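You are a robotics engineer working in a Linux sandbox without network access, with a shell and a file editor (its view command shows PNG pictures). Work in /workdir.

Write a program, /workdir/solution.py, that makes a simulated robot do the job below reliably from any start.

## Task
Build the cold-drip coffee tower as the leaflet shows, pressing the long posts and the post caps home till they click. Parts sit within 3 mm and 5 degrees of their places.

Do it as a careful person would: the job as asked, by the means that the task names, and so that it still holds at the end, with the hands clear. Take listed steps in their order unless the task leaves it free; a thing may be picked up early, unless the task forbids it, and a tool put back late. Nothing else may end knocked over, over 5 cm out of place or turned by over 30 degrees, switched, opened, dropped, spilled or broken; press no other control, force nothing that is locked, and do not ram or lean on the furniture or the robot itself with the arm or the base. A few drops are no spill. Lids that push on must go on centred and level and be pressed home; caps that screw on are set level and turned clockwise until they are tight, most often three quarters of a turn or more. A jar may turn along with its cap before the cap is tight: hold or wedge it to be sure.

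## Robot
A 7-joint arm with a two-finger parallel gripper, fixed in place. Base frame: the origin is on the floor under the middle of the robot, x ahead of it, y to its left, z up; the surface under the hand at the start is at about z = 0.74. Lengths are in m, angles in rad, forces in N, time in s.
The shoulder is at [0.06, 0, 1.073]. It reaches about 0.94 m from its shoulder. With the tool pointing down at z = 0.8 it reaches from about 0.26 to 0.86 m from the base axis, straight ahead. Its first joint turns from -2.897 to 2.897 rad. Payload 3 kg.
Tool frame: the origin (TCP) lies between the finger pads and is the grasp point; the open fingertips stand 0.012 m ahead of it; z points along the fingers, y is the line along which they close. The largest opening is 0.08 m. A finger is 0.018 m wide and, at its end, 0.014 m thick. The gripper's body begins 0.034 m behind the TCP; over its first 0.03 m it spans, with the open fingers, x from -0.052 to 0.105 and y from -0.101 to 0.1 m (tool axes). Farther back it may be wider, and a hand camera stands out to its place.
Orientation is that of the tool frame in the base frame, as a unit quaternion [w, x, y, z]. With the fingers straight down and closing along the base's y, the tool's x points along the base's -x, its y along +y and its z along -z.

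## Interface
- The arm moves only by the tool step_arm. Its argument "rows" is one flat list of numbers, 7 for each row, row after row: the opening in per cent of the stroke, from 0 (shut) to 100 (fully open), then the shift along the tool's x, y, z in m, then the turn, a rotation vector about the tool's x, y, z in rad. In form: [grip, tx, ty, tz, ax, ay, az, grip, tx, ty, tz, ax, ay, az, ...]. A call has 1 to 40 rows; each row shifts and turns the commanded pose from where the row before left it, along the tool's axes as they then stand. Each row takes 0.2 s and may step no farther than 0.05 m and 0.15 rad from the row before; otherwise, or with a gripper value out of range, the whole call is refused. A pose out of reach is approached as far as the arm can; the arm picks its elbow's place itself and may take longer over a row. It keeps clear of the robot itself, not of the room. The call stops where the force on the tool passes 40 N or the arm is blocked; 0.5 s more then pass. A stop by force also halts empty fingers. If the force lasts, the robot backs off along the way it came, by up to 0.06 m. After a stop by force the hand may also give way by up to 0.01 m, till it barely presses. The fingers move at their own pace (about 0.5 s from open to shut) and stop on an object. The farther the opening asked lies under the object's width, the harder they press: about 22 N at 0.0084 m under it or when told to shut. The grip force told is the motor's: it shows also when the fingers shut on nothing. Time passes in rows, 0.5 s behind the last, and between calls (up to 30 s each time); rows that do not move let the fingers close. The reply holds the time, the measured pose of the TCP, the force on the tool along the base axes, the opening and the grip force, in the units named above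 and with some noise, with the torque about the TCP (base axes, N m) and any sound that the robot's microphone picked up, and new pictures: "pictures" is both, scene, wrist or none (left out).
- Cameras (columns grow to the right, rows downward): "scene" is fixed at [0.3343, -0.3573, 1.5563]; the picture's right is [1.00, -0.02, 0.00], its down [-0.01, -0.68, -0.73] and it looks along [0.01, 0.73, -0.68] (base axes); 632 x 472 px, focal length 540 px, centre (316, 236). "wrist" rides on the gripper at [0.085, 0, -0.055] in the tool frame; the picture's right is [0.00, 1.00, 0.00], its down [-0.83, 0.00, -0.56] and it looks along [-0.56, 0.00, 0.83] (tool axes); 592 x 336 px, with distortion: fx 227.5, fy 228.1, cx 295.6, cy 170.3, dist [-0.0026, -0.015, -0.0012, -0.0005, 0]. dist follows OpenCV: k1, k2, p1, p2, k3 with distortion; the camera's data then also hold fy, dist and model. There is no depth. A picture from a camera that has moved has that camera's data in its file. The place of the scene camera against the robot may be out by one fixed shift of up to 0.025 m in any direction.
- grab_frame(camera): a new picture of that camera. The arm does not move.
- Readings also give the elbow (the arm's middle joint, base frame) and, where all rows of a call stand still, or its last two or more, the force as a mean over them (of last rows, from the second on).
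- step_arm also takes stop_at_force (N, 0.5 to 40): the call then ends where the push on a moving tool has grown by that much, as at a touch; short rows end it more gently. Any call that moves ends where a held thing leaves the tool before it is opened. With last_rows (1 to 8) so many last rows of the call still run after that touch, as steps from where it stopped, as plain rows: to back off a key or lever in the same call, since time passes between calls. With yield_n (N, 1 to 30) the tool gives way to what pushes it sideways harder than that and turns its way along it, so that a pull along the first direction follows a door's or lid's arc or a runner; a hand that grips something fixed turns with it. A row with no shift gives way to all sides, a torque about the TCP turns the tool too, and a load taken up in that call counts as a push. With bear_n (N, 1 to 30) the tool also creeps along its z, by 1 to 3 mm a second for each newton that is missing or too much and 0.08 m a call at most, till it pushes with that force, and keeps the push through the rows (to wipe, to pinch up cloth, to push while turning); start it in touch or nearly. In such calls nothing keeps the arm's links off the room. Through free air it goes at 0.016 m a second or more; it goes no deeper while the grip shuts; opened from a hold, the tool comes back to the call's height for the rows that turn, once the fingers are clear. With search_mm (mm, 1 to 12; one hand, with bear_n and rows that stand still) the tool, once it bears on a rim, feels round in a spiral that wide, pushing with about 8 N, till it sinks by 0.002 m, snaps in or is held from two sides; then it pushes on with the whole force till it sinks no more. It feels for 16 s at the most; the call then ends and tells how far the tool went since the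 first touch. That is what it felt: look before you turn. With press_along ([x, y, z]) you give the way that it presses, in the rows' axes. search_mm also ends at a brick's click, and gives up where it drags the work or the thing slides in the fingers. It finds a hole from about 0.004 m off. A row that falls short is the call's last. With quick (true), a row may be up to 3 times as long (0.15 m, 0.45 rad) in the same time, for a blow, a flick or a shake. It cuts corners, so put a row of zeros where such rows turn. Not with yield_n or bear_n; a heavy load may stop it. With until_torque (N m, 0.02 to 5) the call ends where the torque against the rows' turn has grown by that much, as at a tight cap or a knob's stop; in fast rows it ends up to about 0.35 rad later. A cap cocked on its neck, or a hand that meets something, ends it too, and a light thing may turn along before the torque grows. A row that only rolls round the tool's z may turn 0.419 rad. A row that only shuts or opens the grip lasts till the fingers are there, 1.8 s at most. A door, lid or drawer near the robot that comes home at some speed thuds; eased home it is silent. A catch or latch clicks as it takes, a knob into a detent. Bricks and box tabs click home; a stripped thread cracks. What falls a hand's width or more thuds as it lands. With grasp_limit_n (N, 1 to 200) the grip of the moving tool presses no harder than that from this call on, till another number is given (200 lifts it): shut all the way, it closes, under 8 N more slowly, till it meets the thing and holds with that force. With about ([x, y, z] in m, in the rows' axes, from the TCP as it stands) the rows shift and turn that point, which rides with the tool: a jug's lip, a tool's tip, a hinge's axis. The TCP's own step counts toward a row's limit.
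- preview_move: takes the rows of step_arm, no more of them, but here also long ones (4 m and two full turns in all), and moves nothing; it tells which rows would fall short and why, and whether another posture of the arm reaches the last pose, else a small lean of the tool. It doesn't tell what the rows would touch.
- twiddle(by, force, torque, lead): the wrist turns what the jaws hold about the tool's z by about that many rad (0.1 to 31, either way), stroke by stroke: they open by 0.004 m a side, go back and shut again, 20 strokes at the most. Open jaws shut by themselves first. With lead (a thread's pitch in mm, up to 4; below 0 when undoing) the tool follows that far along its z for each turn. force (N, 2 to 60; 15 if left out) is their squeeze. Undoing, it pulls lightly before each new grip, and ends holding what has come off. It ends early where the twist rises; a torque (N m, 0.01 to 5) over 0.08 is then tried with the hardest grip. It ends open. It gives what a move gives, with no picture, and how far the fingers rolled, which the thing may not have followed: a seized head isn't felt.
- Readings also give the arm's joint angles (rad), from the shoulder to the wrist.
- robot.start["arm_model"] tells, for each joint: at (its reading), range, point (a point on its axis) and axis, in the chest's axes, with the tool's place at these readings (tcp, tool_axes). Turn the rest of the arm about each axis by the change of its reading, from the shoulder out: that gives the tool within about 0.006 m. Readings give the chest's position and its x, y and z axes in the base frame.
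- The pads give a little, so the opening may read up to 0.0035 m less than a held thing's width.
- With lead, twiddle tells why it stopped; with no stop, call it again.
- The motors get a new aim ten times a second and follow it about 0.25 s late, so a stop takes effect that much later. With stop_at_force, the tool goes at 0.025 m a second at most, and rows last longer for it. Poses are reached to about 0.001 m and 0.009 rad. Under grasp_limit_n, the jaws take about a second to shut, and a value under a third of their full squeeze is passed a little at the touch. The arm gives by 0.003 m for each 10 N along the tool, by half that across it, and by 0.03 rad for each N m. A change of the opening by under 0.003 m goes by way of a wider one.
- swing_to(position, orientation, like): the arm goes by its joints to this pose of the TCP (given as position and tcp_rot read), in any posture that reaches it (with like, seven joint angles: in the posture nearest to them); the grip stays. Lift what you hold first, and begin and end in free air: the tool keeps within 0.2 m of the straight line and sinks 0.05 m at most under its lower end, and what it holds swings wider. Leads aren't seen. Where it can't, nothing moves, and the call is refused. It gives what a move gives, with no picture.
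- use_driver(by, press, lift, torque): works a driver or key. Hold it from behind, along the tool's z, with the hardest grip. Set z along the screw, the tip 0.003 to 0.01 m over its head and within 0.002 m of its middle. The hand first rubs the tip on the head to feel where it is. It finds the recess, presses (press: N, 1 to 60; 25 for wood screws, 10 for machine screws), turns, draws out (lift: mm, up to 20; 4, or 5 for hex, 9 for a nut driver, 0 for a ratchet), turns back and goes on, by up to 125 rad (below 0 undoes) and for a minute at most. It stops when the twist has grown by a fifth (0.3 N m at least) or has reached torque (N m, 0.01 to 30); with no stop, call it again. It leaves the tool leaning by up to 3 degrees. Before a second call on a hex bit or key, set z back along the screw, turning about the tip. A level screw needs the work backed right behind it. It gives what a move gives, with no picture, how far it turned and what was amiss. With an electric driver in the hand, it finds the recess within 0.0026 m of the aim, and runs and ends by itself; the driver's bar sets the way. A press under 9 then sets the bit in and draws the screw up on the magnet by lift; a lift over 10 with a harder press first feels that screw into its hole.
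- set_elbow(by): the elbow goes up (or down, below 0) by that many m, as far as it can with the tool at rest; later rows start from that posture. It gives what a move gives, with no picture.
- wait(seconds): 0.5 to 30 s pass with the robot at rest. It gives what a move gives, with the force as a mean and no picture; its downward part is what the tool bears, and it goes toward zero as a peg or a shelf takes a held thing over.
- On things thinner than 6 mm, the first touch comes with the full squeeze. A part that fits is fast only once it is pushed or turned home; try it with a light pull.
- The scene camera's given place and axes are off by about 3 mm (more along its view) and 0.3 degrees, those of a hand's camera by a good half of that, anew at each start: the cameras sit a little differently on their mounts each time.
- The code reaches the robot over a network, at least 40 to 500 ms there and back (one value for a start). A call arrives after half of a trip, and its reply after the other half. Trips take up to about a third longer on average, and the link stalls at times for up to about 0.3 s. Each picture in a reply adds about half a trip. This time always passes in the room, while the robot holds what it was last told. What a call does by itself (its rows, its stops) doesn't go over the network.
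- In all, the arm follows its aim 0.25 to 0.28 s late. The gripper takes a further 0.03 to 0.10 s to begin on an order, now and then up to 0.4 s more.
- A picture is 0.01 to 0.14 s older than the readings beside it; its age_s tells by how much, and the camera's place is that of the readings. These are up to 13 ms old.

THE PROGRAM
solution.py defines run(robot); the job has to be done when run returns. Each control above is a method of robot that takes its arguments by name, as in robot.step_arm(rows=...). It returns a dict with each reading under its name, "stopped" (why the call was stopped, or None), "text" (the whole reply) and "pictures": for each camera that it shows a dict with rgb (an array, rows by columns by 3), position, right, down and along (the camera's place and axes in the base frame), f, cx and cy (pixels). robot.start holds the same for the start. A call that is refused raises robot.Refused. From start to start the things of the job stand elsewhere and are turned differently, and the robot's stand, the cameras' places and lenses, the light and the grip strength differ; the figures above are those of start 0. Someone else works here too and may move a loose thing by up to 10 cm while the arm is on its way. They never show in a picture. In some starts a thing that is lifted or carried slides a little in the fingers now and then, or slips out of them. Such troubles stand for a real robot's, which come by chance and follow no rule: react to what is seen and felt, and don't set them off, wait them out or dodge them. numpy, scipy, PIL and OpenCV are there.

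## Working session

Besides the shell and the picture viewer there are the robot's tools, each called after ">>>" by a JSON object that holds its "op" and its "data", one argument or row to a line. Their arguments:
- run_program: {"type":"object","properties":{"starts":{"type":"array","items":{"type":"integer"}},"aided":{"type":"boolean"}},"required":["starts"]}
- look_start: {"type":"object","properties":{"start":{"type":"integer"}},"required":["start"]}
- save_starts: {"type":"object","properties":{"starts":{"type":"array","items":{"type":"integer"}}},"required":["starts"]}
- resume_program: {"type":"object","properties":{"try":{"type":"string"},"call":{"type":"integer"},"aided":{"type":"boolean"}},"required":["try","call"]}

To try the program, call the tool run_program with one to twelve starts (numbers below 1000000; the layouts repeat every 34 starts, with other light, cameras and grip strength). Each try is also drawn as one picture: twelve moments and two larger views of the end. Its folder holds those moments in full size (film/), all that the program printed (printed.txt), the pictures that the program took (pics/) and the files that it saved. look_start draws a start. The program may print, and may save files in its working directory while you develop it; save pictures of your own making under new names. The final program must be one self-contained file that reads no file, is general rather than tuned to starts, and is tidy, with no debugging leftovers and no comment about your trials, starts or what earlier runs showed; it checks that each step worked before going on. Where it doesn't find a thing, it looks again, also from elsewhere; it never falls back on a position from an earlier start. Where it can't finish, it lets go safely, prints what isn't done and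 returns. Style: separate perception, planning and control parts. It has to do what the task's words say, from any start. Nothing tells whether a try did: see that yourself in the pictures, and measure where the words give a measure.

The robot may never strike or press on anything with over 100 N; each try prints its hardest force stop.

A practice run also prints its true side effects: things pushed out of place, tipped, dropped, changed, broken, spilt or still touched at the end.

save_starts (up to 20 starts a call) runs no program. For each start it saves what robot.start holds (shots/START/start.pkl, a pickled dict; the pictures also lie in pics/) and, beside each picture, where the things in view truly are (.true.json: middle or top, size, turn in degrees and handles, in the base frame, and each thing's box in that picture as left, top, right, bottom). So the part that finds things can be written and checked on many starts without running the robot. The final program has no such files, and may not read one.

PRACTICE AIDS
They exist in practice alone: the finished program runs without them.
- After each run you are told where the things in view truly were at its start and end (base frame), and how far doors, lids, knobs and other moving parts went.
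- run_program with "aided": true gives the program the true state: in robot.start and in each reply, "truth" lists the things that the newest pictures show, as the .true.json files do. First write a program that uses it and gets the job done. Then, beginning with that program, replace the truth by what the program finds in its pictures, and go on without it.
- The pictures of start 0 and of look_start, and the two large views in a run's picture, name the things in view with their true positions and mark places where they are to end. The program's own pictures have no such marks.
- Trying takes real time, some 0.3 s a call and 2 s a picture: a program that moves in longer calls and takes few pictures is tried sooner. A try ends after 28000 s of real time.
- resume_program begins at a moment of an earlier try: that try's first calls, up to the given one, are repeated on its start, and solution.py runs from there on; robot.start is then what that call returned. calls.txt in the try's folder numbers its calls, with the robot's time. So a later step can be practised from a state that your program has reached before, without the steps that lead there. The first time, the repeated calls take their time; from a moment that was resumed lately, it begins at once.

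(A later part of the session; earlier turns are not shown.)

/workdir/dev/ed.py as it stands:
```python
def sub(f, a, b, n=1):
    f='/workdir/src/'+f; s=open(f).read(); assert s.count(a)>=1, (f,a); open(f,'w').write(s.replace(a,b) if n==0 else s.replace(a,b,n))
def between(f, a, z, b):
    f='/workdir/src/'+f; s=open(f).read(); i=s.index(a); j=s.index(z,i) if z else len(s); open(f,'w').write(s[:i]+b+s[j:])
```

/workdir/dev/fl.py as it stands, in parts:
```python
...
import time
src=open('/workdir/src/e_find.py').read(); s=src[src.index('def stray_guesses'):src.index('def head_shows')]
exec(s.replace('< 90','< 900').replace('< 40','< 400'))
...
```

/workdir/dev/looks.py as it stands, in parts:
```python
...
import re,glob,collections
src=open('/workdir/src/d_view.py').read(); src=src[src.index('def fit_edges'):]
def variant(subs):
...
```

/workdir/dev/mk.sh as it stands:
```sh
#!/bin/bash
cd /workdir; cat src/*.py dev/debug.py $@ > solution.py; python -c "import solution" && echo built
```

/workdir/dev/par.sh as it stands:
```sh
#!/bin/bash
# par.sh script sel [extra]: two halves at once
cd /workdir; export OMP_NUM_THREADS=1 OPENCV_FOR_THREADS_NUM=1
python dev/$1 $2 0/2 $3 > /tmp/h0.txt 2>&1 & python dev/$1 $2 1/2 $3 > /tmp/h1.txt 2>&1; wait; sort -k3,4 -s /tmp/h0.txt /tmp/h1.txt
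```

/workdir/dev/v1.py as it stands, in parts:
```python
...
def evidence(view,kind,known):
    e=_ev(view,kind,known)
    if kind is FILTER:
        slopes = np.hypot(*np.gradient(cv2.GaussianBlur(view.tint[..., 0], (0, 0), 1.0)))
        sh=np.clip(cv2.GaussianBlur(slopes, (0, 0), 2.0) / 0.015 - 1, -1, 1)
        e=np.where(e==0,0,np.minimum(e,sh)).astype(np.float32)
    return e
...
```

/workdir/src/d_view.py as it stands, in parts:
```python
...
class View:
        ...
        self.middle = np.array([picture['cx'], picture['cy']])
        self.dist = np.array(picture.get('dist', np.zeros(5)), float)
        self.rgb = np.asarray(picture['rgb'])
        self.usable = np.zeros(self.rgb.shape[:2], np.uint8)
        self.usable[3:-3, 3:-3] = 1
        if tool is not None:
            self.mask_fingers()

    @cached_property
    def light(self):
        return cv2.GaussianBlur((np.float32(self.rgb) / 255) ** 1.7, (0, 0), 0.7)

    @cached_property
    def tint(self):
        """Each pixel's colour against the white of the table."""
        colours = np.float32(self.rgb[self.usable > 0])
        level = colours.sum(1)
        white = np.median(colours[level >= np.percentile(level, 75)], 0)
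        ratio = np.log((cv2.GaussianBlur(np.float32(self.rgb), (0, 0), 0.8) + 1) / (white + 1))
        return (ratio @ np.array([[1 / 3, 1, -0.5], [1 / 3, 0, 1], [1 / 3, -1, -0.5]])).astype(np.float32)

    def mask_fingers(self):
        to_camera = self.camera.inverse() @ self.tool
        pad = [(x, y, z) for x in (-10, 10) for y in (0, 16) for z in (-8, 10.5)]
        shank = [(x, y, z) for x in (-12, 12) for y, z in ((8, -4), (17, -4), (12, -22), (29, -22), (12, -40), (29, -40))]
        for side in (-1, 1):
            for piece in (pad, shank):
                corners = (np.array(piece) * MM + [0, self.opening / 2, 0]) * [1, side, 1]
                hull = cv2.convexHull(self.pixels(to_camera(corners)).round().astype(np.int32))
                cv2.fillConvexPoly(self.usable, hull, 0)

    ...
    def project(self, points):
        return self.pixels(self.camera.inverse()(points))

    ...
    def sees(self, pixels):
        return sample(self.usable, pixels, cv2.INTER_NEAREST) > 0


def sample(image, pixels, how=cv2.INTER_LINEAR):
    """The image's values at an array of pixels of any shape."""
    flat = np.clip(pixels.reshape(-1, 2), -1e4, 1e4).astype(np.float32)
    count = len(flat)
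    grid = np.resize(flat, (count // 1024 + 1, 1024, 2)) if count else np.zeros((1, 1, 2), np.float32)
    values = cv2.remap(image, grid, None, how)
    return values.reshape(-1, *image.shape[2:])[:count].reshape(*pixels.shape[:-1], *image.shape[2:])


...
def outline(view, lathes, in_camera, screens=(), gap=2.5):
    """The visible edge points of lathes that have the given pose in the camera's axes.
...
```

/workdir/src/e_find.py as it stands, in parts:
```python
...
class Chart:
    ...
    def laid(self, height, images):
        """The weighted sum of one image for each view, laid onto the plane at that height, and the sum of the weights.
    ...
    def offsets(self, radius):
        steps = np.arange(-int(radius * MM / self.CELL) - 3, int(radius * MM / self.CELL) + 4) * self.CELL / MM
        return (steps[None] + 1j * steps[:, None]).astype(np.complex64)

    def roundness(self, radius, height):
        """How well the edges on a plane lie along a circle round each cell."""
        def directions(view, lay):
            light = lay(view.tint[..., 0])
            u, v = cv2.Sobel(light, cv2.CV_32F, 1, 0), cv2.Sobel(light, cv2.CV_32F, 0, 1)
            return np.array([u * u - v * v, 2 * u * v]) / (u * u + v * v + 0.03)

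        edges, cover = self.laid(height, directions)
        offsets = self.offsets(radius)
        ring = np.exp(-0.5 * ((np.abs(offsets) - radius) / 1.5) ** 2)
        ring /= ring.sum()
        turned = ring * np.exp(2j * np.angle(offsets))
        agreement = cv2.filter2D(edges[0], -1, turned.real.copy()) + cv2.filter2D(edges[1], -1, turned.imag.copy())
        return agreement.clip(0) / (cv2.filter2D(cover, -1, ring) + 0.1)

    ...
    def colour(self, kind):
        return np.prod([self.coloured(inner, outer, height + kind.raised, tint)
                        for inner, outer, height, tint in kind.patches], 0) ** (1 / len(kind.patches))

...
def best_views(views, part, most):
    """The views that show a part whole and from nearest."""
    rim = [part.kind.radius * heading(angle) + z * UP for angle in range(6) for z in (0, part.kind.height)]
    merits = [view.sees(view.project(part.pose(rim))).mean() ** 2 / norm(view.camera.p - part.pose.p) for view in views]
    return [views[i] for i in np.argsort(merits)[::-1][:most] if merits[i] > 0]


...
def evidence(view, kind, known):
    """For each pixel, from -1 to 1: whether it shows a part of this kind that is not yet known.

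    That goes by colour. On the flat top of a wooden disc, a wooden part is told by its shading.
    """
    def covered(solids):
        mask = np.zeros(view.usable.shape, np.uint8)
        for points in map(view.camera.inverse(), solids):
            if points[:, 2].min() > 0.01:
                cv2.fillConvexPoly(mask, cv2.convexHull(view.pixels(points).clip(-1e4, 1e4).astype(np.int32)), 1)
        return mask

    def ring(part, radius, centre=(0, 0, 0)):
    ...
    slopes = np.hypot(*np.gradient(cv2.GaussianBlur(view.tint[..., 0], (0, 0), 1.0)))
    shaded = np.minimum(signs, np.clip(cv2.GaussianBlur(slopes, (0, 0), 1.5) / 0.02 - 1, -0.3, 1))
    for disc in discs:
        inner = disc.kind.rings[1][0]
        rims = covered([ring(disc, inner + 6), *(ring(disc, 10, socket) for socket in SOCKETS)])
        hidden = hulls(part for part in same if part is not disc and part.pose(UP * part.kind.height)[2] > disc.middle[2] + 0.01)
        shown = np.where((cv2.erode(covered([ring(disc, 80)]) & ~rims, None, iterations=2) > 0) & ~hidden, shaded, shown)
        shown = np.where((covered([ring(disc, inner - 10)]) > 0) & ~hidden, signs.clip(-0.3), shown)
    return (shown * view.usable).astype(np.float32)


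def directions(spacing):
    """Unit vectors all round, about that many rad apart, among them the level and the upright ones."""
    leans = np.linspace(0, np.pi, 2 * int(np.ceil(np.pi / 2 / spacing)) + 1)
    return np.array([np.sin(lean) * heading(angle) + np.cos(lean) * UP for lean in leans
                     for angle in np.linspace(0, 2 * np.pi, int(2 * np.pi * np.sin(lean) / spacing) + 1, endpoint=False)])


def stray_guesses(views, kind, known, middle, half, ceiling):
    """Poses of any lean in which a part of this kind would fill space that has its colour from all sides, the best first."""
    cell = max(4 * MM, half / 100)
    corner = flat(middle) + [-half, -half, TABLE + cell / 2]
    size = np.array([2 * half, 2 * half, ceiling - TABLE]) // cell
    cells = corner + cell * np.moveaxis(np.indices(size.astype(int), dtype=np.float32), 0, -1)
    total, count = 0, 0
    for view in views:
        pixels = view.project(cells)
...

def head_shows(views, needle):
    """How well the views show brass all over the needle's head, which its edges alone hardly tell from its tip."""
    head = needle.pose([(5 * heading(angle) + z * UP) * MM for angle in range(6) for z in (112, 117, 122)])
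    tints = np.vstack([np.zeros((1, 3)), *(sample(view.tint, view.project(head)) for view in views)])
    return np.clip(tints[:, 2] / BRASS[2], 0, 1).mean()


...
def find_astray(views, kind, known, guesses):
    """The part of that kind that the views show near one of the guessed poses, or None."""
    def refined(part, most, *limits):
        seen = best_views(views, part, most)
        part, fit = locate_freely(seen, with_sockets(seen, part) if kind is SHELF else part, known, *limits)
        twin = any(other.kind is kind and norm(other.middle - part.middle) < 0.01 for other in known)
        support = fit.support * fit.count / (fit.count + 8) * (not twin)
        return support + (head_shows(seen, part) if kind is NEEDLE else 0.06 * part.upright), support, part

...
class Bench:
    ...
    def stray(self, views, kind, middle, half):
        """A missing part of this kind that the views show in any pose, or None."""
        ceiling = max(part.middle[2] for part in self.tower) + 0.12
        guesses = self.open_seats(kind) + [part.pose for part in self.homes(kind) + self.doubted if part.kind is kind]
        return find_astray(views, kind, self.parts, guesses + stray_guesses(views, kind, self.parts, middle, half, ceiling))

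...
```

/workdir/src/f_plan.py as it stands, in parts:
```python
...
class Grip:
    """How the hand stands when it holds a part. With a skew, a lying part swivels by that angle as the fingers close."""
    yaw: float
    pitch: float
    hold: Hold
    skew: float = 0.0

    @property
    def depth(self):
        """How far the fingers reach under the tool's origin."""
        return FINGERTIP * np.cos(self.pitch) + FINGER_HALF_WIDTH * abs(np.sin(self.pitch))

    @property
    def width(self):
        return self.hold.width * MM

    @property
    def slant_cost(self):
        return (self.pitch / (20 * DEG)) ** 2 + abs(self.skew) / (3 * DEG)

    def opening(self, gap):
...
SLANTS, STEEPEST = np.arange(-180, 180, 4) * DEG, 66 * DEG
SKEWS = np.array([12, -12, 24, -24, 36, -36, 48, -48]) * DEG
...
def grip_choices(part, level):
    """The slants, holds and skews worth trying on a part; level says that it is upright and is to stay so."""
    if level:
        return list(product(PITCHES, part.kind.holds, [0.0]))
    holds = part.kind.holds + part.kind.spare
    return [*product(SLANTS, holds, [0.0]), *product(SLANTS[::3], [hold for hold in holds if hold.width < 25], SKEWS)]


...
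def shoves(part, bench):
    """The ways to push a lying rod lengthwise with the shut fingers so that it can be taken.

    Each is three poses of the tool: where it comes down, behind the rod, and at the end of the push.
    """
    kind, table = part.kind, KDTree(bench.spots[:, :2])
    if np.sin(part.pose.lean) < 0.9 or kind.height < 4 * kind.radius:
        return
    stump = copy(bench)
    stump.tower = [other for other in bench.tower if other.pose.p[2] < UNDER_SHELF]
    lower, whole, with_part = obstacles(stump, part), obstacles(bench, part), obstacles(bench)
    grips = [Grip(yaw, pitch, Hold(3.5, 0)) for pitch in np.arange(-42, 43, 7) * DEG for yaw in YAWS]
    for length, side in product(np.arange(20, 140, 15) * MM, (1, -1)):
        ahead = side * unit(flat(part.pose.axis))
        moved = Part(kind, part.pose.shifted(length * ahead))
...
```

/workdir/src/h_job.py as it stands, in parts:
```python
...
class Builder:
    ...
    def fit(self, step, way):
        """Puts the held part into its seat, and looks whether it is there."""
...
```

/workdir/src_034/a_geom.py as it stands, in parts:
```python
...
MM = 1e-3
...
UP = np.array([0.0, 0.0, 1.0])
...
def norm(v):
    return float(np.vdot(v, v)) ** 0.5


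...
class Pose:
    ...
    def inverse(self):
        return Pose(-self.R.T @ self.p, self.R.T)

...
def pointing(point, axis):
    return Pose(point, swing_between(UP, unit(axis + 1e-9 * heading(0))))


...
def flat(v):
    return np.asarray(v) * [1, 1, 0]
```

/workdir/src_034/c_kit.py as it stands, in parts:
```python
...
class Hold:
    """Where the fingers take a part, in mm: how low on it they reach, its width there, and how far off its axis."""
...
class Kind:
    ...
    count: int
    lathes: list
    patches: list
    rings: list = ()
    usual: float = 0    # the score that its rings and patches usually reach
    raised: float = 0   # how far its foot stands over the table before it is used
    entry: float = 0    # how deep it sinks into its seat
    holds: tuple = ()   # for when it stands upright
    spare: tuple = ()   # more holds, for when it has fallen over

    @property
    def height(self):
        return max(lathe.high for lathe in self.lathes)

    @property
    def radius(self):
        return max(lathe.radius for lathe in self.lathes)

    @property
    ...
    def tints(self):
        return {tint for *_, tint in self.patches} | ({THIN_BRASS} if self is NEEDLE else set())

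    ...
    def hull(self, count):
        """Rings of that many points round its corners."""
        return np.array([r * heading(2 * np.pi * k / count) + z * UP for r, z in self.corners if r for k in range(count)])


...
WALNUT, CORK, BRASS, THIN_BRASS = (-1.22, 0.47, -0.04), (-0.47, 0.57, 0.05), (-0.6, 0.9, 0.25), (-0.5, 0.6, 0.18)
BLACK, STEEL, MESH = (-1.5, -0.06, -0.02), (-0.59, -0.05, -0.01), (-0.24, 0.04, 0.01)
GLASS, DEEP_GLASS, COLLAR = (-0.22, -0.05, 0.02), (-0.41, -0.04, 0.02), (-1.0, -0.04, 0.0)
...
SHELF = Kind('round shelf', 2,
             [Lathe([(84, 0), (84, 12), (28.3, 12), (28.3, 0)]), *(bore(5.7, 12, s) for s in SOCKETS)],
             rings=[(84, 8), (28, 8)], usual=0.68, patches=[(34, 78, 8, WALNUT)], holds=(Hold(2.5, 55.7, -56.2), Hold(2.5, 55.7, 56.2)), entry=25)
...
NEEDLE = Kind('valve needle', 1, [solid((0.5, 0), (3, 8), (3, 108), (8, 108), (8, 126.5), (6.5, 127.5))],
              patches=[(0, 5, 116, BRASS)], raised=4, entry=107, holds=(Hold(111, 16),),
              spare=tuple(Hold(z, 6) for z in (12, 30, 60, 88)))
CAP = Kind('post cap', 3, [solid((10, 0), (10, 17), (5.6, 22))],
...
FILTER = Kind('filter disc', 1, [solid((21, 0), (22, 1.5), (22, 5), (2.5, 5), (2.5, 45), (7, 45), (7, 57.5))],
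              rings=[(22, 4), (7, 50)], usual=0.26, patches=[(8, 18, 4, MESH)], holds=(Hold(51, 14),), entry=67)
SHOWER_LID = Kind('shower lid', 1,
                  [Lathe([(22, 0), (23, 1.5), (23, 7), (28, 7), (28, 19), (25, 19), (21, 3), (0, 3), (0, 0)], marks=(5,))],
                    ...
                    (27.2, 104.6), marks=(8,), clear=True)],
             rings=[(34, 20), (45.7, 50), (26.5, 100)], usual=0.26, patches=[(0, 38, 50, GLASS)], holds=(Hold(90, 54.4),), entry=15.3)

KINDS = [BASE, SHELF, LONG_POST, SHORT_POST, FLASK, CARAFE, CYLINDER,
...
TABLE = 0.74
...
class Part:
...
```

```bash
cd /workdir/dev && cat > /tmp/e1.py <<'EOF'
from ed import *
# view: grain
sub('d_view.py','''    def mask_fingers(self):''','''    @cached_property
    def grain(self):
        """The directions of the edges round each pixel."""
        return cv2.GaussianBlur(np.dstack(edge_directions(self.tint[..., 0]) * self.usable), (0, 0), 1.5)

    def mask_fingers(self):''')
sub('d_view.py','''def sample(image, pixels''','''def edge_directions(light):
    """For each pixel a vector at twice the angle of its edge's normal. At a clear edge its length is nearly 1."""
    u, v = cv2.Sobel(light, cv2.CV_32F, 1, 0), cv2.Sobel(light, cv2.CV_32F, 0, 1)
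    return np.array([u * u - v * v, 2 * u * v]) / (u * u + v * v + 0.03)


def sample(image, pixels''')
between('e_find.py','''        def directions(view, lay):''','''        offsets = self.offsets(radius)
        ring =''','''        edges, cover = self.laid(height, lambda view, lay: edge_directions(lay(view.tint[..., 0])))
''')
# kit: tints
sub('c_kit.py','''    spare: tuple = ()   # more holds, for when it has fallen over
''','''    spare: tuple = ()   # more holds, for when it has fallen over
    flank: tuple = ()   # more tints, which show when it has fallen over
''')
sub('c_kit.py',"| ({THIN_BRASS} if self is NEEDLE else set())","| set(self.flank)")
sub('c_kit.py',"spare=tuple(Hold(z, 6) for z in (12, 30, 60, 88)))","spare=tuple(Hold(z, 6) for z in (12, 30, 60, 88)), flank=(THIN_BRASS,))")
sub('c_kit.py',"patches=[(8, 18, 4, MESH)], holds=(Hold(51, 14),), entry=67)","patches=[(8, 18, 4, MESH)],\n              entry=67, holds=(Hold(51, 14),), flank=(STEEL,))")
sub('c_kit.py',"patches=[(0, 38, 50, GLASS)], holds=(Hold(90, 54.4),), entry=15.3)","patches=[(0, 38, 50, GLASS)],\n             entry=15.3, holds=(Hold(90, 54.4),), flank=(COLLAR,))")
sub('e_find.py','''    That goes by colour. On the flat top of a wooden disc, a wooden part is told by its shading.
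''','''    That goes by colour. A wooden part on the flat top of a wooden disc is told by its shading, and so is the filter,
    which is as grey as a shadow.
''')
sub('e_find.py','''    return (shown * view.usable).astype(np.float32)''','''    if kind is FILTER:
        shown = np.minimum(shown, np.clip(cv2.GaussianBlur(slopes, (0, 0), 2.0) / 0.015 - 1, -1, 1)) * (shown != 0)
    return (shown * view.usable).astype(np.float32)''')
between('e_find.py','def stray_guesses(','def head_shows(','''class Cloud:
    """How far each cell of a box over the table has the colour of a kind of part from all sides."""

    def __init__(self, views, kind, known, middle, half, ceiling):
        self.kind, self.cell = kind, max(4 * MM, half / 100)
        self.corner = flat(middle) + [-half, -half, TABLE + self.cell / 2]
        self.size = np.array([2 * half, 2 * half, ceiling - TABLE]) // self.cell
        self.cells = self.corner + self.cell * np.moveaxis(np.indices(self.size.astype(int), dtype=np.float32), 0, -1)
        total, count = 0, 0
        for view in views:
            pixels = view.project(self.cells)
            total, count = total + sample(evidence(view, kind, known), pixels), count + view.sees(pixels)
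        self.values = total / (count + 1)
        half_axis = UP * kind.height / 2
        self.hull, body = kind.hull(8) - half_axis, kind.hull(6) - half_axis
        self.body = body[np.hypot(*body.T[:2]) > kind.radius / 2] * [0.7, 0.7, 0.85]
        if kind.height > 2.2 * kind.radius:
            self.body = np.vstack([self.body, np.linspace(-0.9, 0.9, 12)[:, None] * half_axis])

    def filling(self, centres, axis):
        """How well the part, along that axis, would fill the cloud at each centre. Resting on the table counts for it."""
        turned = pointing((0, 0, 0), axis)
        index = np.clip((centres[:, None] + turned(self.body) - self.corner) / self.cell + 0.5, 0, self.size - 1)
        scores = self.values[tuple(np.moveaxis(index.astype(int), -1, 0))].mean(1)
        gap = centres[:, 2] + turned(self.hull)[:, 2].min() - TABLE
        return np.where(gap > -self.cell, scores - 0.1 * np.tanh(gap / 0.02), -1)

    def guesses(self):
        """Triples (score, centre, axis) of how the part may lie, the best first."""
        kind, guesses = self.kind, []
        smooth = ndimage.uniform_filter(self.values.clip(0), 2 * int(0.6 * kind.radius / self.cell) + 1, mode='nearest')
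        centres = self.cells.reshape(-1, 3)[np.argsort(-smooth.ravel())[:3000]]
        for axis in directions(min(0.012 / max(kind.radius, kind.height / 2), 0.5)):
            scores = self.filling(centres, axis)
            for _ in range(3):
                best = scores.argmax()
                if scores[best] > 0.05 and (kind is not SHELF or axis[2] > 0):
                    guesses.append((scores[best], centres[best], axis))
                scores[np.linalg.norm(centres - centres[best], axis=1) < 0.03] = -1
        return sorted(guesses, key=lambda guess: -guess[0])


def along_edges(views, part, shifts):
    """How well the part's outline would run along the pictures' edges after each of the shifts."""
    total, count = 0, 20
    for view in best_views(views, part, 3):
        trace = outline(view, part.kind.lathes, view.camera.inverse() @ part.pose, gap=4)
        x, y = trace.normals.T
        grain = sample(view.grain, view.project(part.pose(trace.points) + shifts[:, None]))
        total, count = total + (grain * np.c_[x * x - y * y, 2 * x * y]).sum((1, 2)), count + len(x)
    return total / count


def stray_guesses(views, cloud):
    """Poses of any lean in which a part would fill the cloud: the best by their edges, and the best by colour alone."""
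    def pose(centre, axis):
        return pointing(centre - axis * kind.height / 2, axis)

    def best(guesses, most):
        chosen = []
        for _, centre, axis in sorted(guesses, key=lambda guess: -guess[0]):
            if len(chosen) < most and sum(norm(centre - other) < 0.03 for other, _ in chosen) < most // 2:
                chosen.append((centre, axis))
        return [pose(*guess) for guess in chosen]

    kind, rough, sharp = cloud.kind, cloud.guesses(), []
    shifts = np.array(list(product(range(-3, 4), repeat=3)))
    shifts = shifts[np.linalg.norm(shifts, axis=1) < 3.6] * min(kind.radius / 4, 4 * MM)
    for _, centre, axis in rough[:500]:
        scores = along_edges(views, Part(kind, pose(centre, axis)), shifts) + 0.3 * cloud.filling(centre + shifts, axis)
        sharp.append((scores.max(), centre + shifts[scores.argmax()], axis))
    return best(sharp, 40) + best(rough, 24)


''')
sub('e_find.py','''        return find_astray(views, kind, self.parts, guesses + stray_guesses(views, kind, self.parts, middle, half, ceiling))''','''        cloud = Cloud(views, kind, self.parts, middle, half, ceiling)
        return find_astray(views, kind, self.parts, guesses + stray_guesses(views, cloud))''')
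sub('e_find.py','''        support = fit.support * fit.count / (fit.count + 8) * (not twin)''','''        support = fit.support * fit.count / (fit.count + 8) * (not twin and part.lowest > TABLE - 8 * MM)''')
sub('f_plan.py','''    return [*product(SLANTS, holds, [0.0]), *product(SLANTS[::3], [hold for hold in holds if hold.width < 25], SKEWS)]''','''    return [*product(SLANTS, holds, [0.0]), *product(SLANTS[::3], holds, SKEWS if part.kind.slender else ())]''')
sub('c_kit.py','''    @property
    def tints(self):''','''    @property
    def slender(self):
        return self.height > 4 * self.radius

    @property
    def tints(self):''')
sub('f_plan.py',"or kind.height < 4 * kind.radius:","or not kind.slender:")
EOF
python /tmp/e1.py && sed -i 's/stray_guesses(V,k,known,c\[.place.\],.25,ceil)/stray_guesses(V,Cloud(V,k,known,c["place"],.25,ceil))/' reg.py && cat P.py && ./mk.sh && time ./par.sh reg.py all > /tmp/v2.txt; grep -c " ok " /tmp/base.txt /tmp/v1.txt /tmp/v2.txt; grep -v " ok " /tmp/v2.txt
```

```text
/tmp/base.txt:51
/tmp/v1.txt:56Traceback (most recent call last):
  File "/tmp/e1.py", line 1, in <module>
    from ed import *
ModuleNotFoundError: No module named 'ed'
grep: /tmp/v2.txt: No such file or directory
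grep: /tmp/v2.txt: No such file or directory
```

```bash
cd /workdir/dev && PYTHONPATH=. python /tmp/e1.py && sed -i 's/stray_guesses(V,k,known,c\[.place.\],.25,ceil)/stray_guesses(V,Cloud(V,k,known,c["place"],.25,ceil))/' reg.py && cat P.py && ./mk.sh && time ./par.sh reg.py all > /tmp/v2.txt; grep -c " ok " /tmp/base.txt /tmp/v1.txt /tmp/v2.txt; grep -v " ok " /tmp/v2.txt
```

```text
import pickle,sys,os
_src=''.join(open('/workdir/src/'+f).read() for f in sorted(os.listdir('/workdir/src')) if f.endswith('.py'))
exec(compile(_src,'all','exec'))
def load(f):
    c=pickle.load(open(f,'rb'))
    return View(c,Pose(c['tcp'],c['R']),c.get('w',.08)) if 'dist' in c else View(c)
def draw(view,traces,sc=3,pad=25,gam=.75):
    px=np.vstack([t.pixels for t in traces]); lo=np.maximum(px.min(0)-pad,0).astype(int); hi=(px.max(0)+pad).astype(int)
    im=np.clip((view.rgb/255)**gam*270,0,255).astype('uint8')[lo[1]:hi[1],lo[0]:hi[0],::-1]
    im=cv2.resize(im,None,fx=sc,fy=sc,interpolation=cv2.INTER_CUBIC)
    for t in traces:
        for i,p in enumerate(t.pixels):
            ok=t.found is None or (t.strength[i]>FAINT_EDGE and norm(t.found[i]-p)<1)
            cv2.circle(im,tuple(np.round(((p-lo+.5)*sc-.5)*16).astype(int)),16,(0,255,0) if ok else (0,0,255),-1,cv2.LINE_AA,4)
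    return im
def tile(ims,cols,out='/workdir/view/a.png',maxw=1800):
    h=max(i.shape[0] for i in ims);w=max(i.shape[1] for i in ims)
    ims=[cv2.copyMakeBorder(i,0,h-i.shape[0],0,w-i.shape[1],0) for i in ims]
    while len(ims)%cols: ims.append(ims[0]*0)
    m=np.vstack([np.hstack(ims[i:i+cols]) for i in range(0,len(ims),cols)])
    if m.shape[1]>maxw: m=cv2.resize(m,None,fx=maxw/m.shape[1],fy=maxw/m.shape[1],interpolation=cv2.INTER_AREA)
    cv2.imwrite(out,m)
np.set_printoptions(precision=2,suppress=True,linewidth=170)
import json
KN={k.name:k for k in KINDS}
def truth(s):
    T={}
    for f in ('scene','wrist'):
        for t in json.load(open(f'/workdir/shots/{s%34}/pics/000_{f}.true.json'))['things']:
            L=T.setdefault(t['name'],[]); P=standing([*t['centre'][:2],t['foot_top_z'][0]],t['yaw']*DEG)
            if all(norm(P.p-Q.p)>.005 for Q in L): L.append(P)
    return T
def fulltruth(s):
    T=truth(s); src=T.get('short post') or []
    yaw=(src or T['valve needle'])[0].yaw
    R=standing([0,0,0],yaw)
    if 'valve needle' in T: o=flat(T['valve needle'][0].p)-R([.109,0,0])
    else:
        m=sorted(src,key=lambda P:P.p@heading(yaw)); o=flat(m[1].p) if len(m)==3 else None
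    if o is not None:
        f=lambda u,v,z:standing(o+R([u*MM,v*MM,0])+UP*z,yaw)
        T['short post']=[f(u,0,.758) for u in(-56,0,56)]; T['long post']=[f(u,56,.745) for u in(-38,22,82)]; T['valve needle']=[f(109,0,.744)]
    return T
def loadv(run,n):
    c=pickle.load(open(f'/workdir/runs/{run}/v{n:03d}.pkl','rb')); c['rgb']=cv2.imdecode(c['png'],1)
    st=c['state']; v=View(c,Pose(c['tcp'],c['R']),c['w'],st['corr'])
    P=lambda n,p,R,s: Part(KN[n],Pose(p,R),s and (KN[n],*s))
    v.tower=[P(*x) for x in st['tower']]; v.loose=[P(*x) for x in st['loose']]; v.held=st['held'] and P(*st['held']); v.state=st
    return v
def bgr(v): return v.rgb[...,::-1].astype('uint8').copy()
_fe=fit_edges; _me=match_edges; _tr=[]
def match_edges(view,trace,reach): _me(view,trace,reach); _tr.append(trace)
def fit_edges(sightings,sigma,reaches):
    _tr.clear(); f=_fe(sightings,sigma,reaches); f.traces=_tr[-len(sightings):] if f.count else []; return f
built
/tmp/base.txt:51
/tmp/v1.txt:56
/tmp/v2.txt:57
033:84 26 long post BAD  214mm 128deg lean 81 sup 0.83 13s
031:71 22 long post NEAR 12mm 179deg lean 89 sup 0.77 14s
032:81 40 long post NONE sup 0.00 9s
036:3 30 post cap BAD  36mm 134deg lean 10 sup 0.70 5s
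036:3 37 post cap NEAR 4mm 134deg lean 11 sup 0.68 2s
033:84 151 post cap NONE sup 0.00 2s
029:72 120 short post NONE sup 0.00 5s
032:78 93 short post NONE sup 0.00 9s
032:79 70 short post BAD  370mm 128deg lean 141 sup 0.76 9s
032:82 62 short post NEAR 16mm 0deg lean 81 sup 0.84 11s
033:86 124 short post BAD  186mm 63deg lean 103 sup 0.66 11s
032:78 76 short post NEAR 15mm 14deg lean 80 sup 0.84 8s
033:86 157 short post BAD  574mm 45deg lean 109 sup 0.81 12s
033:88 142 valve needle BAD  78mm 131deg lean 75 sup 0.39 13s
033:88 160 valve needle NEAR 9mm 0deg lean 72 sup 0.75 10s
real	5m57.045s
user	10m57.480s
sys	0m26.434s
```

```bash
cd /workdir && cat dev/debug.py dev/g.sh && dev/mk.sh dev/juggle.py
```

```text
# ---- development logging
import pickle as _pk, sys as _sys, time as _time, traceback as _tb, functools as _ft
np.set_printoptions(precision=1, suppress=True, linewidth=200)
_S = dict(n=0, calls=0, depth=0, b=None, log=None)
def _log(*a): print(*a, file=_S['log'])
def _wrap(owner, name, after):
    get = (lambda: owner[name]) if isinstance(owner, dict) else (lambda: getattr(owner, name))
    f = get()
    def g(*a, **k):
        r = f(*a, **k); after(r, *a, **k); return r
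    owner.__setitem__(name, g) if isinstance(owner, dict) else setattr(owner, name, g)
def _before(owner, name, before):
    f = getattr(owner, name)
    def g(*a, **k):
        before(*a, **k); return f(*a, **k)
    setattr(owner, name, g)
def _mm(p): return (p - [0, 0, TABLE]) * 1e3
def _desc(p): return '%s %s lean %.0f to %.0f%s' % (p.kind.name, _mm(p.pose.p), p.pose.lean / DEG, np.arctan2(p.pose.axis[1], p.pose.axis[0]) / DEG, ' slot' * bool(p.slot))
def _state(b):
    P = lambda p: (p.kind.name, p.pose.p, p.pose.R, p.slot and p.slot[1:])
    return dict(tower=[P(p) for p in b.bench.tower], loose=[P(p) for p in b.bench.loose], held=b.held and P(b.held), clutter=b.bench.clutter, corr=b.correction,
                rack=b.bench.rack and (b.bench.rack.p, b.bench.rack.R), spots=b.bench.spots, slots=[(k.name, u, v) for k, u, v in b.bench.slots], clicks=b.arm.clicks)
def _view(v, b, *a):
    p = dict(b.arm.reply['pictures']['wrist']); p['png'] = cv2.imencode('.png', p.pop('rgb'))[1]
    v.n = _S['n']; _S['n'] += 1
    _pk.dump(dict(p, tcp=b.arm.tool.p, R=b.arm.tool.R, w=b.arm.opening, state=_state(b), call=_S['calls'], truth=b.arm.reply.get('truth')), open(f'v{v.n:03d}.pkl', 'wb'))
_wrap(Builder, 'view', _view)
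_note = Arm.note
def _n(self, reply):
    _note(self, reply); _S['calls'] += 1
    for l in reply['text'].splitlines():
        if l.startswith('heard:'): _log('      HEARD', l[6:], 'net', self.clicks, 'call', _S['calls'] - 1, 'F', self.force, 'z %.1f' % ((self.tool.p[2] - TABLE) * 1e3))
    if (reply['stopped'] and 'as was asked' not in reply['text'] or 'out of reach' in reply['text']) and not _S.get('elbow'): _log('      STOP call', _S['calls'] - 1, [l for l in reply['text'].splitlines() if l.split(':')[0] not in ('t', 'tcp_rot', 'torque', 'elbow', 'chest position', 'chest axes')])
Arm.note = _n
def _loc(r, views, parts, *a, **k):
    if len(views) == 1: _log(f'    v{getattr(views[0], "n", -1)} locate', parts[0].kind.name if len(parts) == 1 else f'tower{len(parts)}', r[1].x * 1e3, 'sup %.2f n %d' % (r[1].support, r[1].count))
_wrap(globals(), 'locate', _loc)
_wrap(globals(), 'fit_in_hand', lambda r, v, kind, g, sp, reaches: reaches[0] != 7 and _log(f'    v{v.n} inhand', 'firm' if sp[2] < .001 else 'loose', r[1].x * 1e3, 'foot', (r[0].p - g.p) * 1e3, 'sup %.2f n %d w %.1f' % (r[1].support, r[1].count, v.opening * 1e3)))
_wrap(globals(), 'slide_in_hand', lambda r, v, kind, g: norm(r) > 0 and _log(f'    v{v.n}', 'SLIDE' if norm(r) > .002 else 'slide', r * 1e3))
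_before(Builder, 'shove', lambda b, part: _log('  SHOVE', _desc(part)))
_wrap(globals(), 'find_astray', lambda r, views, kind, *a: _log('  ASTRAY', kind.name, 'views', [v.n for v in views], '->', r and _desc(r)))
def _corr(r, arm, pose, share=1.0): _S.setdefault('res', []).append('%.1f/%.0f' % (norm((pose.p - arm.tool.p) * [1, 1, .5]) * 1e3, norm(turn_of(pose.R @ arm.tool.R.T)) * 1e3))
_wrap(Arm, 'correct', _corr)
_wrap(Arm, 'settle_at', lambda *a: _log('    settle', *_S.pop('res', [])))
def _can(r, arm, poses): _log('    preview', r); _S['calls'] += 1
_wrap(Arm, 'can_follow', _can)
_wrap(globals(), 'calibrate', lambda r, *a: _log('calibrate', r[0] * 1e3, 'base', r[1].p * 1e3, 'sup %.2f' % r[2].support))
def _feel(r, arm, shift, force, *a, **k):
    b = _S['b']
    if r or (b.held and shift[2] < 0 and force != 5) or force > 5:
        _log('    feel %.0f mm %.1f N' % (shift[2] * 1e3, force), 'touch' if r else 'free', 'F', arm.force, 'w %.1f' % (arm.opening * 1e3), *(('foot', _mm((arm.tool @ b.held.pose).p)) if b.held else ('tip', _mm(arm.tool([0, 0, FINGERTIP])))))
_wrap(Arm, 'feel', _feel)
def _t(b, way):
    a, c = way.take.on(way.part), way.put.on(Part(way.part.kind, way.goal))
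    _log(f'TAKE {way.part.kind.name} call {_S["calls"] - 1} t {b.arm.reply["t"]:.0f} at', _mm(way.part.pose.p), 'lean %.0f pitch %.0f->%.0f turn %.0f->%.0f hold %d skew %.0f cost %.1f goal' % (way.part.pose.lean / DEG, way.take.pitch / DEG, way.put.pitch / DEG, attitude(a)[0] / DEG, attitude(c)[0] / DEG, way.take.hold.offset or way.take.hold.height, way.take.skew / DEG, way.cost), _mm(way.goal.p), 'lean %.0f' % (way.goal.lean / DEG))
_before(Builder, 'take', _t)
_wrap(Bench, 'take_in', lambda r, bench, chart, *a, **k: _log('  take_in', len(chart.views), 'views; missing', [k.name for k in bench.missing()]))
_wrap(Bench, 'check', lambda r, bench, views, place: _log('  CHECK views', [v.n for v in views], 'at', _mm(place), 'missing', [k.name for k in bench.missing()]))
_wrap(Bench, 'follow_tower', lambda r, bench, views: _log('  follow_tower', r, _mm(bench.tower[0].pose.p)))
_wrap(Bench, 'add', lambda r, bench, part: _log('  ADD', _desc(part)))
_ti = Trouble.__init__
def _tinit(self, *a):
    _ti(self, *a); _log('  TROUBLE', a[:1], 'call', _S['calls'] - 1)
Trouble.__init__ = _tinit
_before(Builder, 'press', lambda b, part, forces, clicks: _log('  PRESS', part.kind.name, _mm(part.pose(UP * part.kind.height)), forces))
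_wrap(Builder, '__init__', lambda r, b, robot: _S.update(b=b))
_run = run
def run(robot):
    _S['log'] = open('log.txt', 'w', buffering=1); t = _time.process_time()
    try: _run(robot)
    except Exception: _log(_tb.format_exc()); print('EXCEPTION')
    finally:
        b = _S['b']; _pk.dump(_state(b), open('state_end.pkl', 'wb')); _log('END cpu %.0f s, t %.0f, calls %d, tower %d, clicks %d' % (_time.process_time() - t, b.arm.reply['t'], _S['calls'], len(b.bench.tower), b.arm.clicks))
def _re(arm):
    j = arm.reply['joint angles']; d = (arm_joints(arm.tool)[1][2] - arm.reply['elbow'][2]) * 1e3
    _S['elbow'] = 1
    if d > 25 or abs(j[2]) > 1.2: _log('    elbow low %.0f' % d, np.array(j))
_before(Arm, 'raise_elbow', _re)
_wrap(Arm, 'raise_elbow', lambda *a: _S.update(elbow=0))
_wrap(Arm, 'swing_to', lambda r, arm, pose: _log('    UNTWIST', np.array(arm.reply['joint angles'])))
def _traced(name):
    f = getattr(Builder, name)
    def g(b):
        try: return f(b)
        except (Trouble, Lost): raise
        except Exception: _log(_tb.format_exc()); raise
    setattr(Builder, name, g)
for _name in ('build', 'free_hand', 'withdraw'): _traced(_name)
#!/bin/bash
# g.sh RUN [from-line]: events without the routine takes
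grep -n "TAKE\|TROUBLE\|FORCED\|ASTRAY\|ADD\|UNTWIST\|SHOVE\|SLIDE\|STOP\|END\|Error\|pop" /workdir/runs/$1/log.txt | awk -F: -v a=${2:-0} -v b=${3:-99999} '$1>=a && $1<=b' | sed 's/  */ /g; s/ call [0-9]* t / t/; s/ skew -\?0 / /; s/ lean 0 pitch -\?0->-\?0//; s/TROUBLE (.the /!! /; s/.,) call/ @/; s/ lean 0$//; s/views \[\([0-9]*\).*\] -> [a-z]* [a-z]*/v\1/' | cut -c1-170
built
```

>>> {"op": "run_program", "data": {
  "starts": [0,1,3,6,8,9],
  "aided": true
}}

```text
start 0: the program ran to its end; ended at 1260 s after 429 calls; force stops 0; side effects: drip funnel on the floor; drip chamber on the floor; picture: runs/037_start0/film.png
truly, at the start (base frame, m): tower base middle [0.413, 0.434, 0.751], turned -43.0 degrees; short post middle [0.544, 0.336, 0.822], turned -32.0 degrees; short post middle [0.591, 0.306, 0.822], turned -32.0 degrees; short post middle [0.639, 0.276, 0.822], turned -32.0 degrees; round shelf middle [0.289, 0.687, 0.746], turned -44.0 degrees; round shelf middle [-0.057, 0.729, 0.746], turned 21.0 degrees; glass carafe middle [0.512, 0.233, 0.792], turned 8.0 degrees; funnel lid middle [0.278, 0.376, 0.75], turned 48.0 degrees; grounds cylinder middle [0.467, 0.107, 0.777], turned 148.0 degrees; filter disc middle [0.129, 0.574, 0.769], turned -62.0 degrees; shower lid middle [0.042, 0.499, 0.749], turned -53.0 degrees; water flask middle [0.643, 0.104, 0.792], turned 35.0 degrees; flask lid middle [0.2, 0.827, 0.75], turned 119.0 degrees; valve needle middle [0.683, 0.247, 0.807], turned -32.0 degrees; long post middle [0.589, 0.373, 0.839], turned -32.0 degrees; post cap middle [0.222, 0.403, 0.751], turned 125.0 degrees
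truly, at the end (base frame, m): tower base middle [0.413, 0.434, 0.751], turned -43.0 degrees; short post middle [0.544, 0.336, 0.822], turned -32.0 degrees; short post middle [0.591, 0.306, 0.822], turned -32.0 degrees; short post middle [0.639, 0.276, 0.822], turned -32.0 degrees; round shelf middle [0.289, 0.687, 0.746], turned -44.0 degrees; round shelf middle [-0.057, 0.729, 0.746], turned 21.0 degrees; glass carafe middle [0.599, -0.003, 0.792], turned 9.0 degrees; funnel lid middle [-1.115, 0.317, 0.01], turned -49.0 degrees; filter disc middle [0.18, 0.685, 0.769], turned -96.0 degrees; shower lid middle [0.148, 0.511, 0.749], turned -44.0 degrees; water flask middle [0.588, 0.14, 0.792], turned 138.0 degrees; flask lid middle [0.517, 0.232, 0.75], turned 33.0 degrees; valve needle middle [0.683, 0.247, 0.807], turned -32.0 degrees; long post middle [0.589, 0.373, 0.839], turned -32.0 degrees; post cap middle [0.23, 0.398, 0.751], turned 120.0 degrees; long post middle [0.64, 0.341, 0.839], turned -32.0 degrees

start 1: the program ran to its end; ended at 1831 s after 490 calls; force stops 2, the hardest at 40 N; side effects: drip carafe broken; drip chamber broken; picture: runs/037_start1/film.png
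truly, at the start (base frame, m): tower base middle [0.37, 0.499, 0.751], turned 149.0 degrees; short post middle [0.526, 0.299, 0.822], turned -6.0 degrees; short post middle [0.581, 0.293, 0.822], turned -6.0 degrees; short post middle [0.637, 0.287, 0.822], turned -6.0 degrees; round shelf middle [0.219, 0.679, 0.746], turned -42.0 degrees; round shelf middle [-0.066, 0.718, 0.746], turned -133.0 degrees; glass carafe middle [0.311, 0.264, 0.792], turned 44.0 degrees; funnel lid middle [0.177, 0.394, 0.75], turned 175.0 degrees; grounds cylinder middle [0.436, 0.229, 0.777], turned -66.0 degrees; filter disc middle [0.164, 0.532, 0.769], turned -115.0 degrees; shower lid middle [0.061, 0.59, 0.749], turned 150.0 degrees; water flask middle [0.561, 0.073, 0.792], turned -162.0 degrees; flask lid middle [0.058, 0.795, 0.75], turned 57.0 degrees; valve needle middle [0.69, 0.282, 0.807], turned -6.0 degrees; long post middle [0.549, 0.353, 0.839], turned -6.0 degrees; post cap middle [0.382, 0.296, 0.751], turned 160.0 degrees
truly, at the end (base frame, m): tower base middle [0.37, 0.499, 0.751], turned 149.0 degrees; short post middle [0.526, 0.3, 0.822], turned -6.0 degrees; short post middle [0.581, 0.294, 0.822], turned -6.0 degrees; short post middle [0.637, 0.288, 0.822], turned -6.0 degrees; round shelf middle [0.219, 0.679, 0.746], turned -42.0 degrees; round shelf middle [-0.066, 0.718, 0.746], turned -133.0 degrees; glass carafe middle [-7.44, 8.996, -60.003], turned -13.0 degrees; funnel lid middle [0.218, 0.308, 0.75], turned 175.0 degrees; grounds cylinder middle [-6.77, 9.67, -59.972], turned -35.0 degrees; filter disc middle [0.214, 0.466, 0.769], turned -121.0 degrees; shower lid middle [0.098, 0.545, 0.749], turned 33.0 degrees; water flask middle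 [0.343, 0.231, 0.792], turned 133.0 degrees; flask lid middle [0.518, 0.211, 0.75], turned 100.0 degrees; valve needle middle [0.69, 0.282, 0.807], turned -6.0 degrees; long post middle [0.55, 0.353, 0.839], turned -6.0 degrees; post cap middle [0.441, 0.297, 0.751], turned -170.0 degrees

start 3: the program ran to its end; ended at 1213 s after 366 calls; force stops 0; side effects: drip filter on the floor; picture: runs/037_start3/film.png
truly, at the start (base frame, m): tower base middle [0.545, 0.415, 0.751], turned -72.0 degrees; short post middle [0.666, 0.289, 0.822], turned -58.0 degrees; short post middle [0.696, 0.242, 0.822], turned -58.0 degrees; short post middle [0.726, 0.195, 0.822], turned -58.0 degrees; round shelf middle [0.359, 0.564, 0.746], turned -52.0 degrees; round shelf middle [0.047, 0.62, 0.746], turned 59.0 degrees; glass carafe middle [0.408, 0.181, 0.792], turned -82.0 degrees; funnel lid middle [0.298, 0.415, 0.75], turned 43.0 degrees; grounds cylinder middle [0.538, 0.04, 0.777], turned 117.0 degrees; filter disc middle [0.242, 0.347, 0.769], turned 136.0 degrees; shower lid middle [0.15, 0.481, 0.749], turned -51.0 degrees; water flask middle [0.685, -0.059, 0.792], turned -99.0 degrees; flask lid middle [0.256, 0.758, 0.75], turned 61.0 degrees; valve needle middle [0.754, 0.149, 0.807], turned -58.0 degrees; long post middle [0.723, 0.304, 0.839], turned -58.0 degrees; post cap middle [0.367, 0.389, 0.751], turned 119.0 degrees
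truly, at the end (base frame, m): tower base middle [0.545, 0.415, 0.751], turned -72.0 degrees; short post middle [0.666, 0.289, 0.822], turned -58.0 degrees; short post middle [0.696, 0.242, 0.822], turned -58.0 degrees; short post middle [0.726, 0.195, 0.822], turned -58.0 degrees; round shelf middle [0.359, 0.564, 0.746], turned -52.0 degrees; round shelf middle [0.046, 0.62, 0.746], turned 59.0 degrees; glass carafe middle [0.217, 0.666, 0.792], turned -28.0 degrees; funnel lid middle [0.217, 0.433, 0.75], turned 83.0 degrees; grounds cylinder middle [0.625, -0.01, 0.777], turned 92.0 degrees; shower lid middle [0.147, 0.444, 0.749], turned -67.0 degrees; water flask middle [0.555, 0.031, 0.792], turned -72.0 degrees; flask lid middle [0.598, 0.15, 0.75], turned 21.0 degrees; valve needle middle [0.754, 0.149, 0.807], turned -58.0 degrees; long post middle [0.723, 0.304, 0.839], turned -58.0 degrees; post cap middle [0.367, 0.389, 0.751], turned 119.0 degrees; long post middle [0.755, 0.253, 0.839], turned -58.0 degrees

start 6: the program ran to its end; ended at 1070 s after 341 calls; force stops 0; side effects: none; picture: runs/037_start6/film.png
truly, at the start (base frame, m): tower base middle [0.424, 0.388, 0.751], turned 134.0 degrees; short post middle [0.649, 0.327, 0.822], turned -46.0 degrees; short post middle [0.688, 0.286, 0.822], turned -46.0 degrees; short post middle [0.727, 0.246, 0.822], turned -46.0 degrees; round shelf middle [0.294, 0.547, 0.746], turned -43.0 degrees; round shelf middle [0.045, 0.642, 0.746], turned -3.0 degrees; glass carafe middle [0.487, 0.194, 0.792], turned 63.0 degrees; funnel lid middle [0.241, 0.334, 0.75], turned -134.0 degrees; grounds cylinder middle [0.525, 0.01, 0.777], turned -64.0 degrees; filter disc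 middle [0.198, 0.716, 0.769], turned -133.0 degrees; shower lid middle [0.14, 0.41, 0.749], turned -56.0 degrees; water flask middle [0.691, 0.094, 0.792], turned -150.0 degrees; flask lid middle [0.248, 0.777, 0.75], turned -83.0 degrees; valve needle middle [0.764, 0.208, 0.807], turned -46.0 degrees; long post middle [0.702, 0.353, 0.839], turned -46.0 degrees; post cap middle [0.186, 0.47, 0.751], turned 68.0 degrees
truly, at the end (base frame, m): tower base middle [0.424, 0.388, 0.751], turned 134.0 degrees; short post middle [0.651, 0.326, 0.822], turned -44.0 degrees; short post middle [0.692, 0.288, 0.822], turned -44.0 degrees; short post middle [0.732, 0.249, 0.822], turned -44.0 degrees; round shelf middle [0.294, 0.548, 0.746], turned -43.0 degrees; round shelf middle [0.045, 0.642, 0.746], turned -3.0 degrees; glass carafe middle [0.702, 0.151, 0.792], turned 131.0 degrees; funnel lid middle [0.629, 0.222, 0.75], turned -83.0 degrees; grounds cylinder middle [0.532, 0.134, 0.777], turned -61.0 degrees; filter disc middle [0.234, 0.531, 0.761], turned -79.0 degrees; shower lid middle [0.684, -0.017, 0.749], turned -56.0 degrees; water flask middle [0.605, 0.107, 0.792], turned -148.0 degrees; flask lid middle [0.581, -0.03, 0.75], turned -63.0 degrees; valve needle middle [0.772, 0.212, 0.807], turned -43.0 degrees; long post middle [0.703, 0.354, 0.839], turned -44.0 degrees; post cap middle [0.186, 0.47, 0.751], turned 68.0 degrees

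start 8: the program ran to its end; ended at 1229 s after 420 calls; force stops 0; side effects: drip cap1 on the floor; drip chamber broken; picture: runs/037_start8/film.png
truly, at the start (base frame, m): tower base middle [0.522, 0.465, 0.751], turned 143.0 degrees; short post middle [0.672, 0.331, 0.822], turned -76.0 degrees; short post middle [0.685, 0.276, 0.822], turned -76.0 degrees; short post middle [0.699, 0.222, 0.822], turned -76.0 degrees; round shelf middle [0.384, 0.655, 0.746], turned 135.0 degrees; round shelf middle [0.109, 0.756, 0.746], turned 30.0 degrees; glass carafe middle [0.555, 0.155, 0.792], turned 60.0 degrees; funnel lid middle [0.32, 0.441, 0.75], turned 48.0 degrees; grounds cylinder middle [0.655, 0.051, 0.777], turned 28.0 degrees; filter disc middle [0.369, 0.337, 0.769], turned -177.0 degrees; shower lid middle [0.203, 0.577, 0.749], turned -32.0 degrees; water flask middle [0.831, 0.025, 0.792], turned 16.0 degrees; flask lid middle [0.3, 0.801, 0.75], turned -7.0 degrees; valve needle middle [0.711, 0.17, 0.807], turned -76.0 degrees; long post middle [0.731, 0.327, 0.839], turned -76.0 degrees; post cap middle [0.592, 0.359, 0.751], turned 35.0 degrees
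truly, at the end (base frame, m): tower base middle [0.522, 0.465, 0.751], turned 143.0 degrees; short post middle [0.672, 0.331, 0.822], turned -76.0 degrees; short post middle [0.685, 0.277, 0.822], turned -76.0 degrees; short post middle [0.699, 0.222, 0.822], turned -76.0 degrees; round shelf middle [0.384, 0.655, 0.746], turned 135.0 degrees; round shelf middle [0.109, 0.756, 0.746], turned 30.0 degrees; glass carafe middle [0.594, 0.171, 0.792], turned -178.0 degrees; funnel lid middle [0.306, 0.5, 0.75], turned 78.0 degrees; filter disc middle [0.1, 0.173, 0.075], turned 178.0 degrees; shower lid middle [0.179, 0.531, 0.749], turned -39.0 degrees; water flask middle [0.114, 0.601, 0.792], turned 131.0 degrees; flask lid middle [0.295, 0.785, 0.75], turned -8.0 degrees; valve needle middle [0.712, 0.171, 0.807], turned -76.0 degrees; long post middle [0.731, 0.327, 0.839], turned -76.0 degrees; post cap middle [0.592, 0.359, 0.751], turned 35.0 degrees; long post middle [0.745, 0.269, 0.839], turned -76.0 degrees

start 9: the program ran to its end; ended at 1916 s after 741 calls; force stops 0; side effects: drip flask broken; picture: runs/037_start9/film.png
truly, at the start (base frame, m): tower base middle [0.434, 0.506, 0.751], turned 137.0 degrees; short post middle [0.466, 0.332, 0.822], turned -42.0 degrees; short post middle [0.507, 0.294, 0.822], turned -42.0 degrees; short post middle [0.549, 0.257, 0.822], turned -42.0 degrees; round shelf middle [0.237, 0.643, 0.746], turned -36.0 degrees; round shelf middle [0.039, 0.645, 0.746], turned -25.0 degrees; glass carafe middle [0.437, 0.169, 0.792], turned 100.0 degrees; funnel lid middle [0.254, 0.38, 0.75], turned -55.0 degrees; grounds cylinder middle [0.623, 0.44, 0.777], turned 79.0 degrees; filter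 disc middle [0.217, 0.461, 0.769], turned -74.0 degrees; shower lid middle [0.149, 0.407, 0.749], turned -69.0 degrees; water flask middle [0.549, 0.031, 0.792], turned 128.0 degrees; flask lid middle [0.179, 0.819, 0.75], turned 47.0 degrees; valve needle middle [0.588, 0.221, 0.807], turned -42.0 degrees; long post middle [0.517, 0.361, 0.839], turned -42.0 degrees; post cap middle [0.317, 0.354, 0.751], turned 129.0 degrees
truly, at the end (base frame, m): tower base middle [0.434, 0.506, 0.751], turned 137.0 degrees; short post middle [0.466, 0.332, 0.822], turned -42.0 degrees; short post middle [0.507, 0.294, 0.822], turned -42.0 degrees; short post middle [0.549, 0.257, 0.822], turned -42.0 degrees; round shelf middle [0.237, 0.643, 0.746], turned -36.0 degrees; round shelf middle [0.039, 0.645, 0.746], turned -25.0 degrees; glass carafe middle [0.204, 0.513, 0.792], turned -170.0 degrees; funnel lid middle [0.131, 0.52, 0.75], turned 46.0 degrees; grounds cylinder middle [0.505, 0.205, 0.777], turned -26.0 degrees; filter disc middle [0.215, 0.585, 0.761], turned -33.0 degrees; shower lid middle [0.593, 0.135, 0.749], turned -53.0 degrees; flask lid middle [0.552, 0.135, 0.761], turned 64.0 degrees; valve needle middle [0.588, 0.221, 0.807], turned -42.0 degrees; long post middle [0.517, 0.361, 0.839], turned -42.0 degrees; post cap middle [0.317, 0.354, 0.751], turned 129.0 degrees; long post middle [0.561, 0.321, 0.839], turned -42.0 degrees
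```

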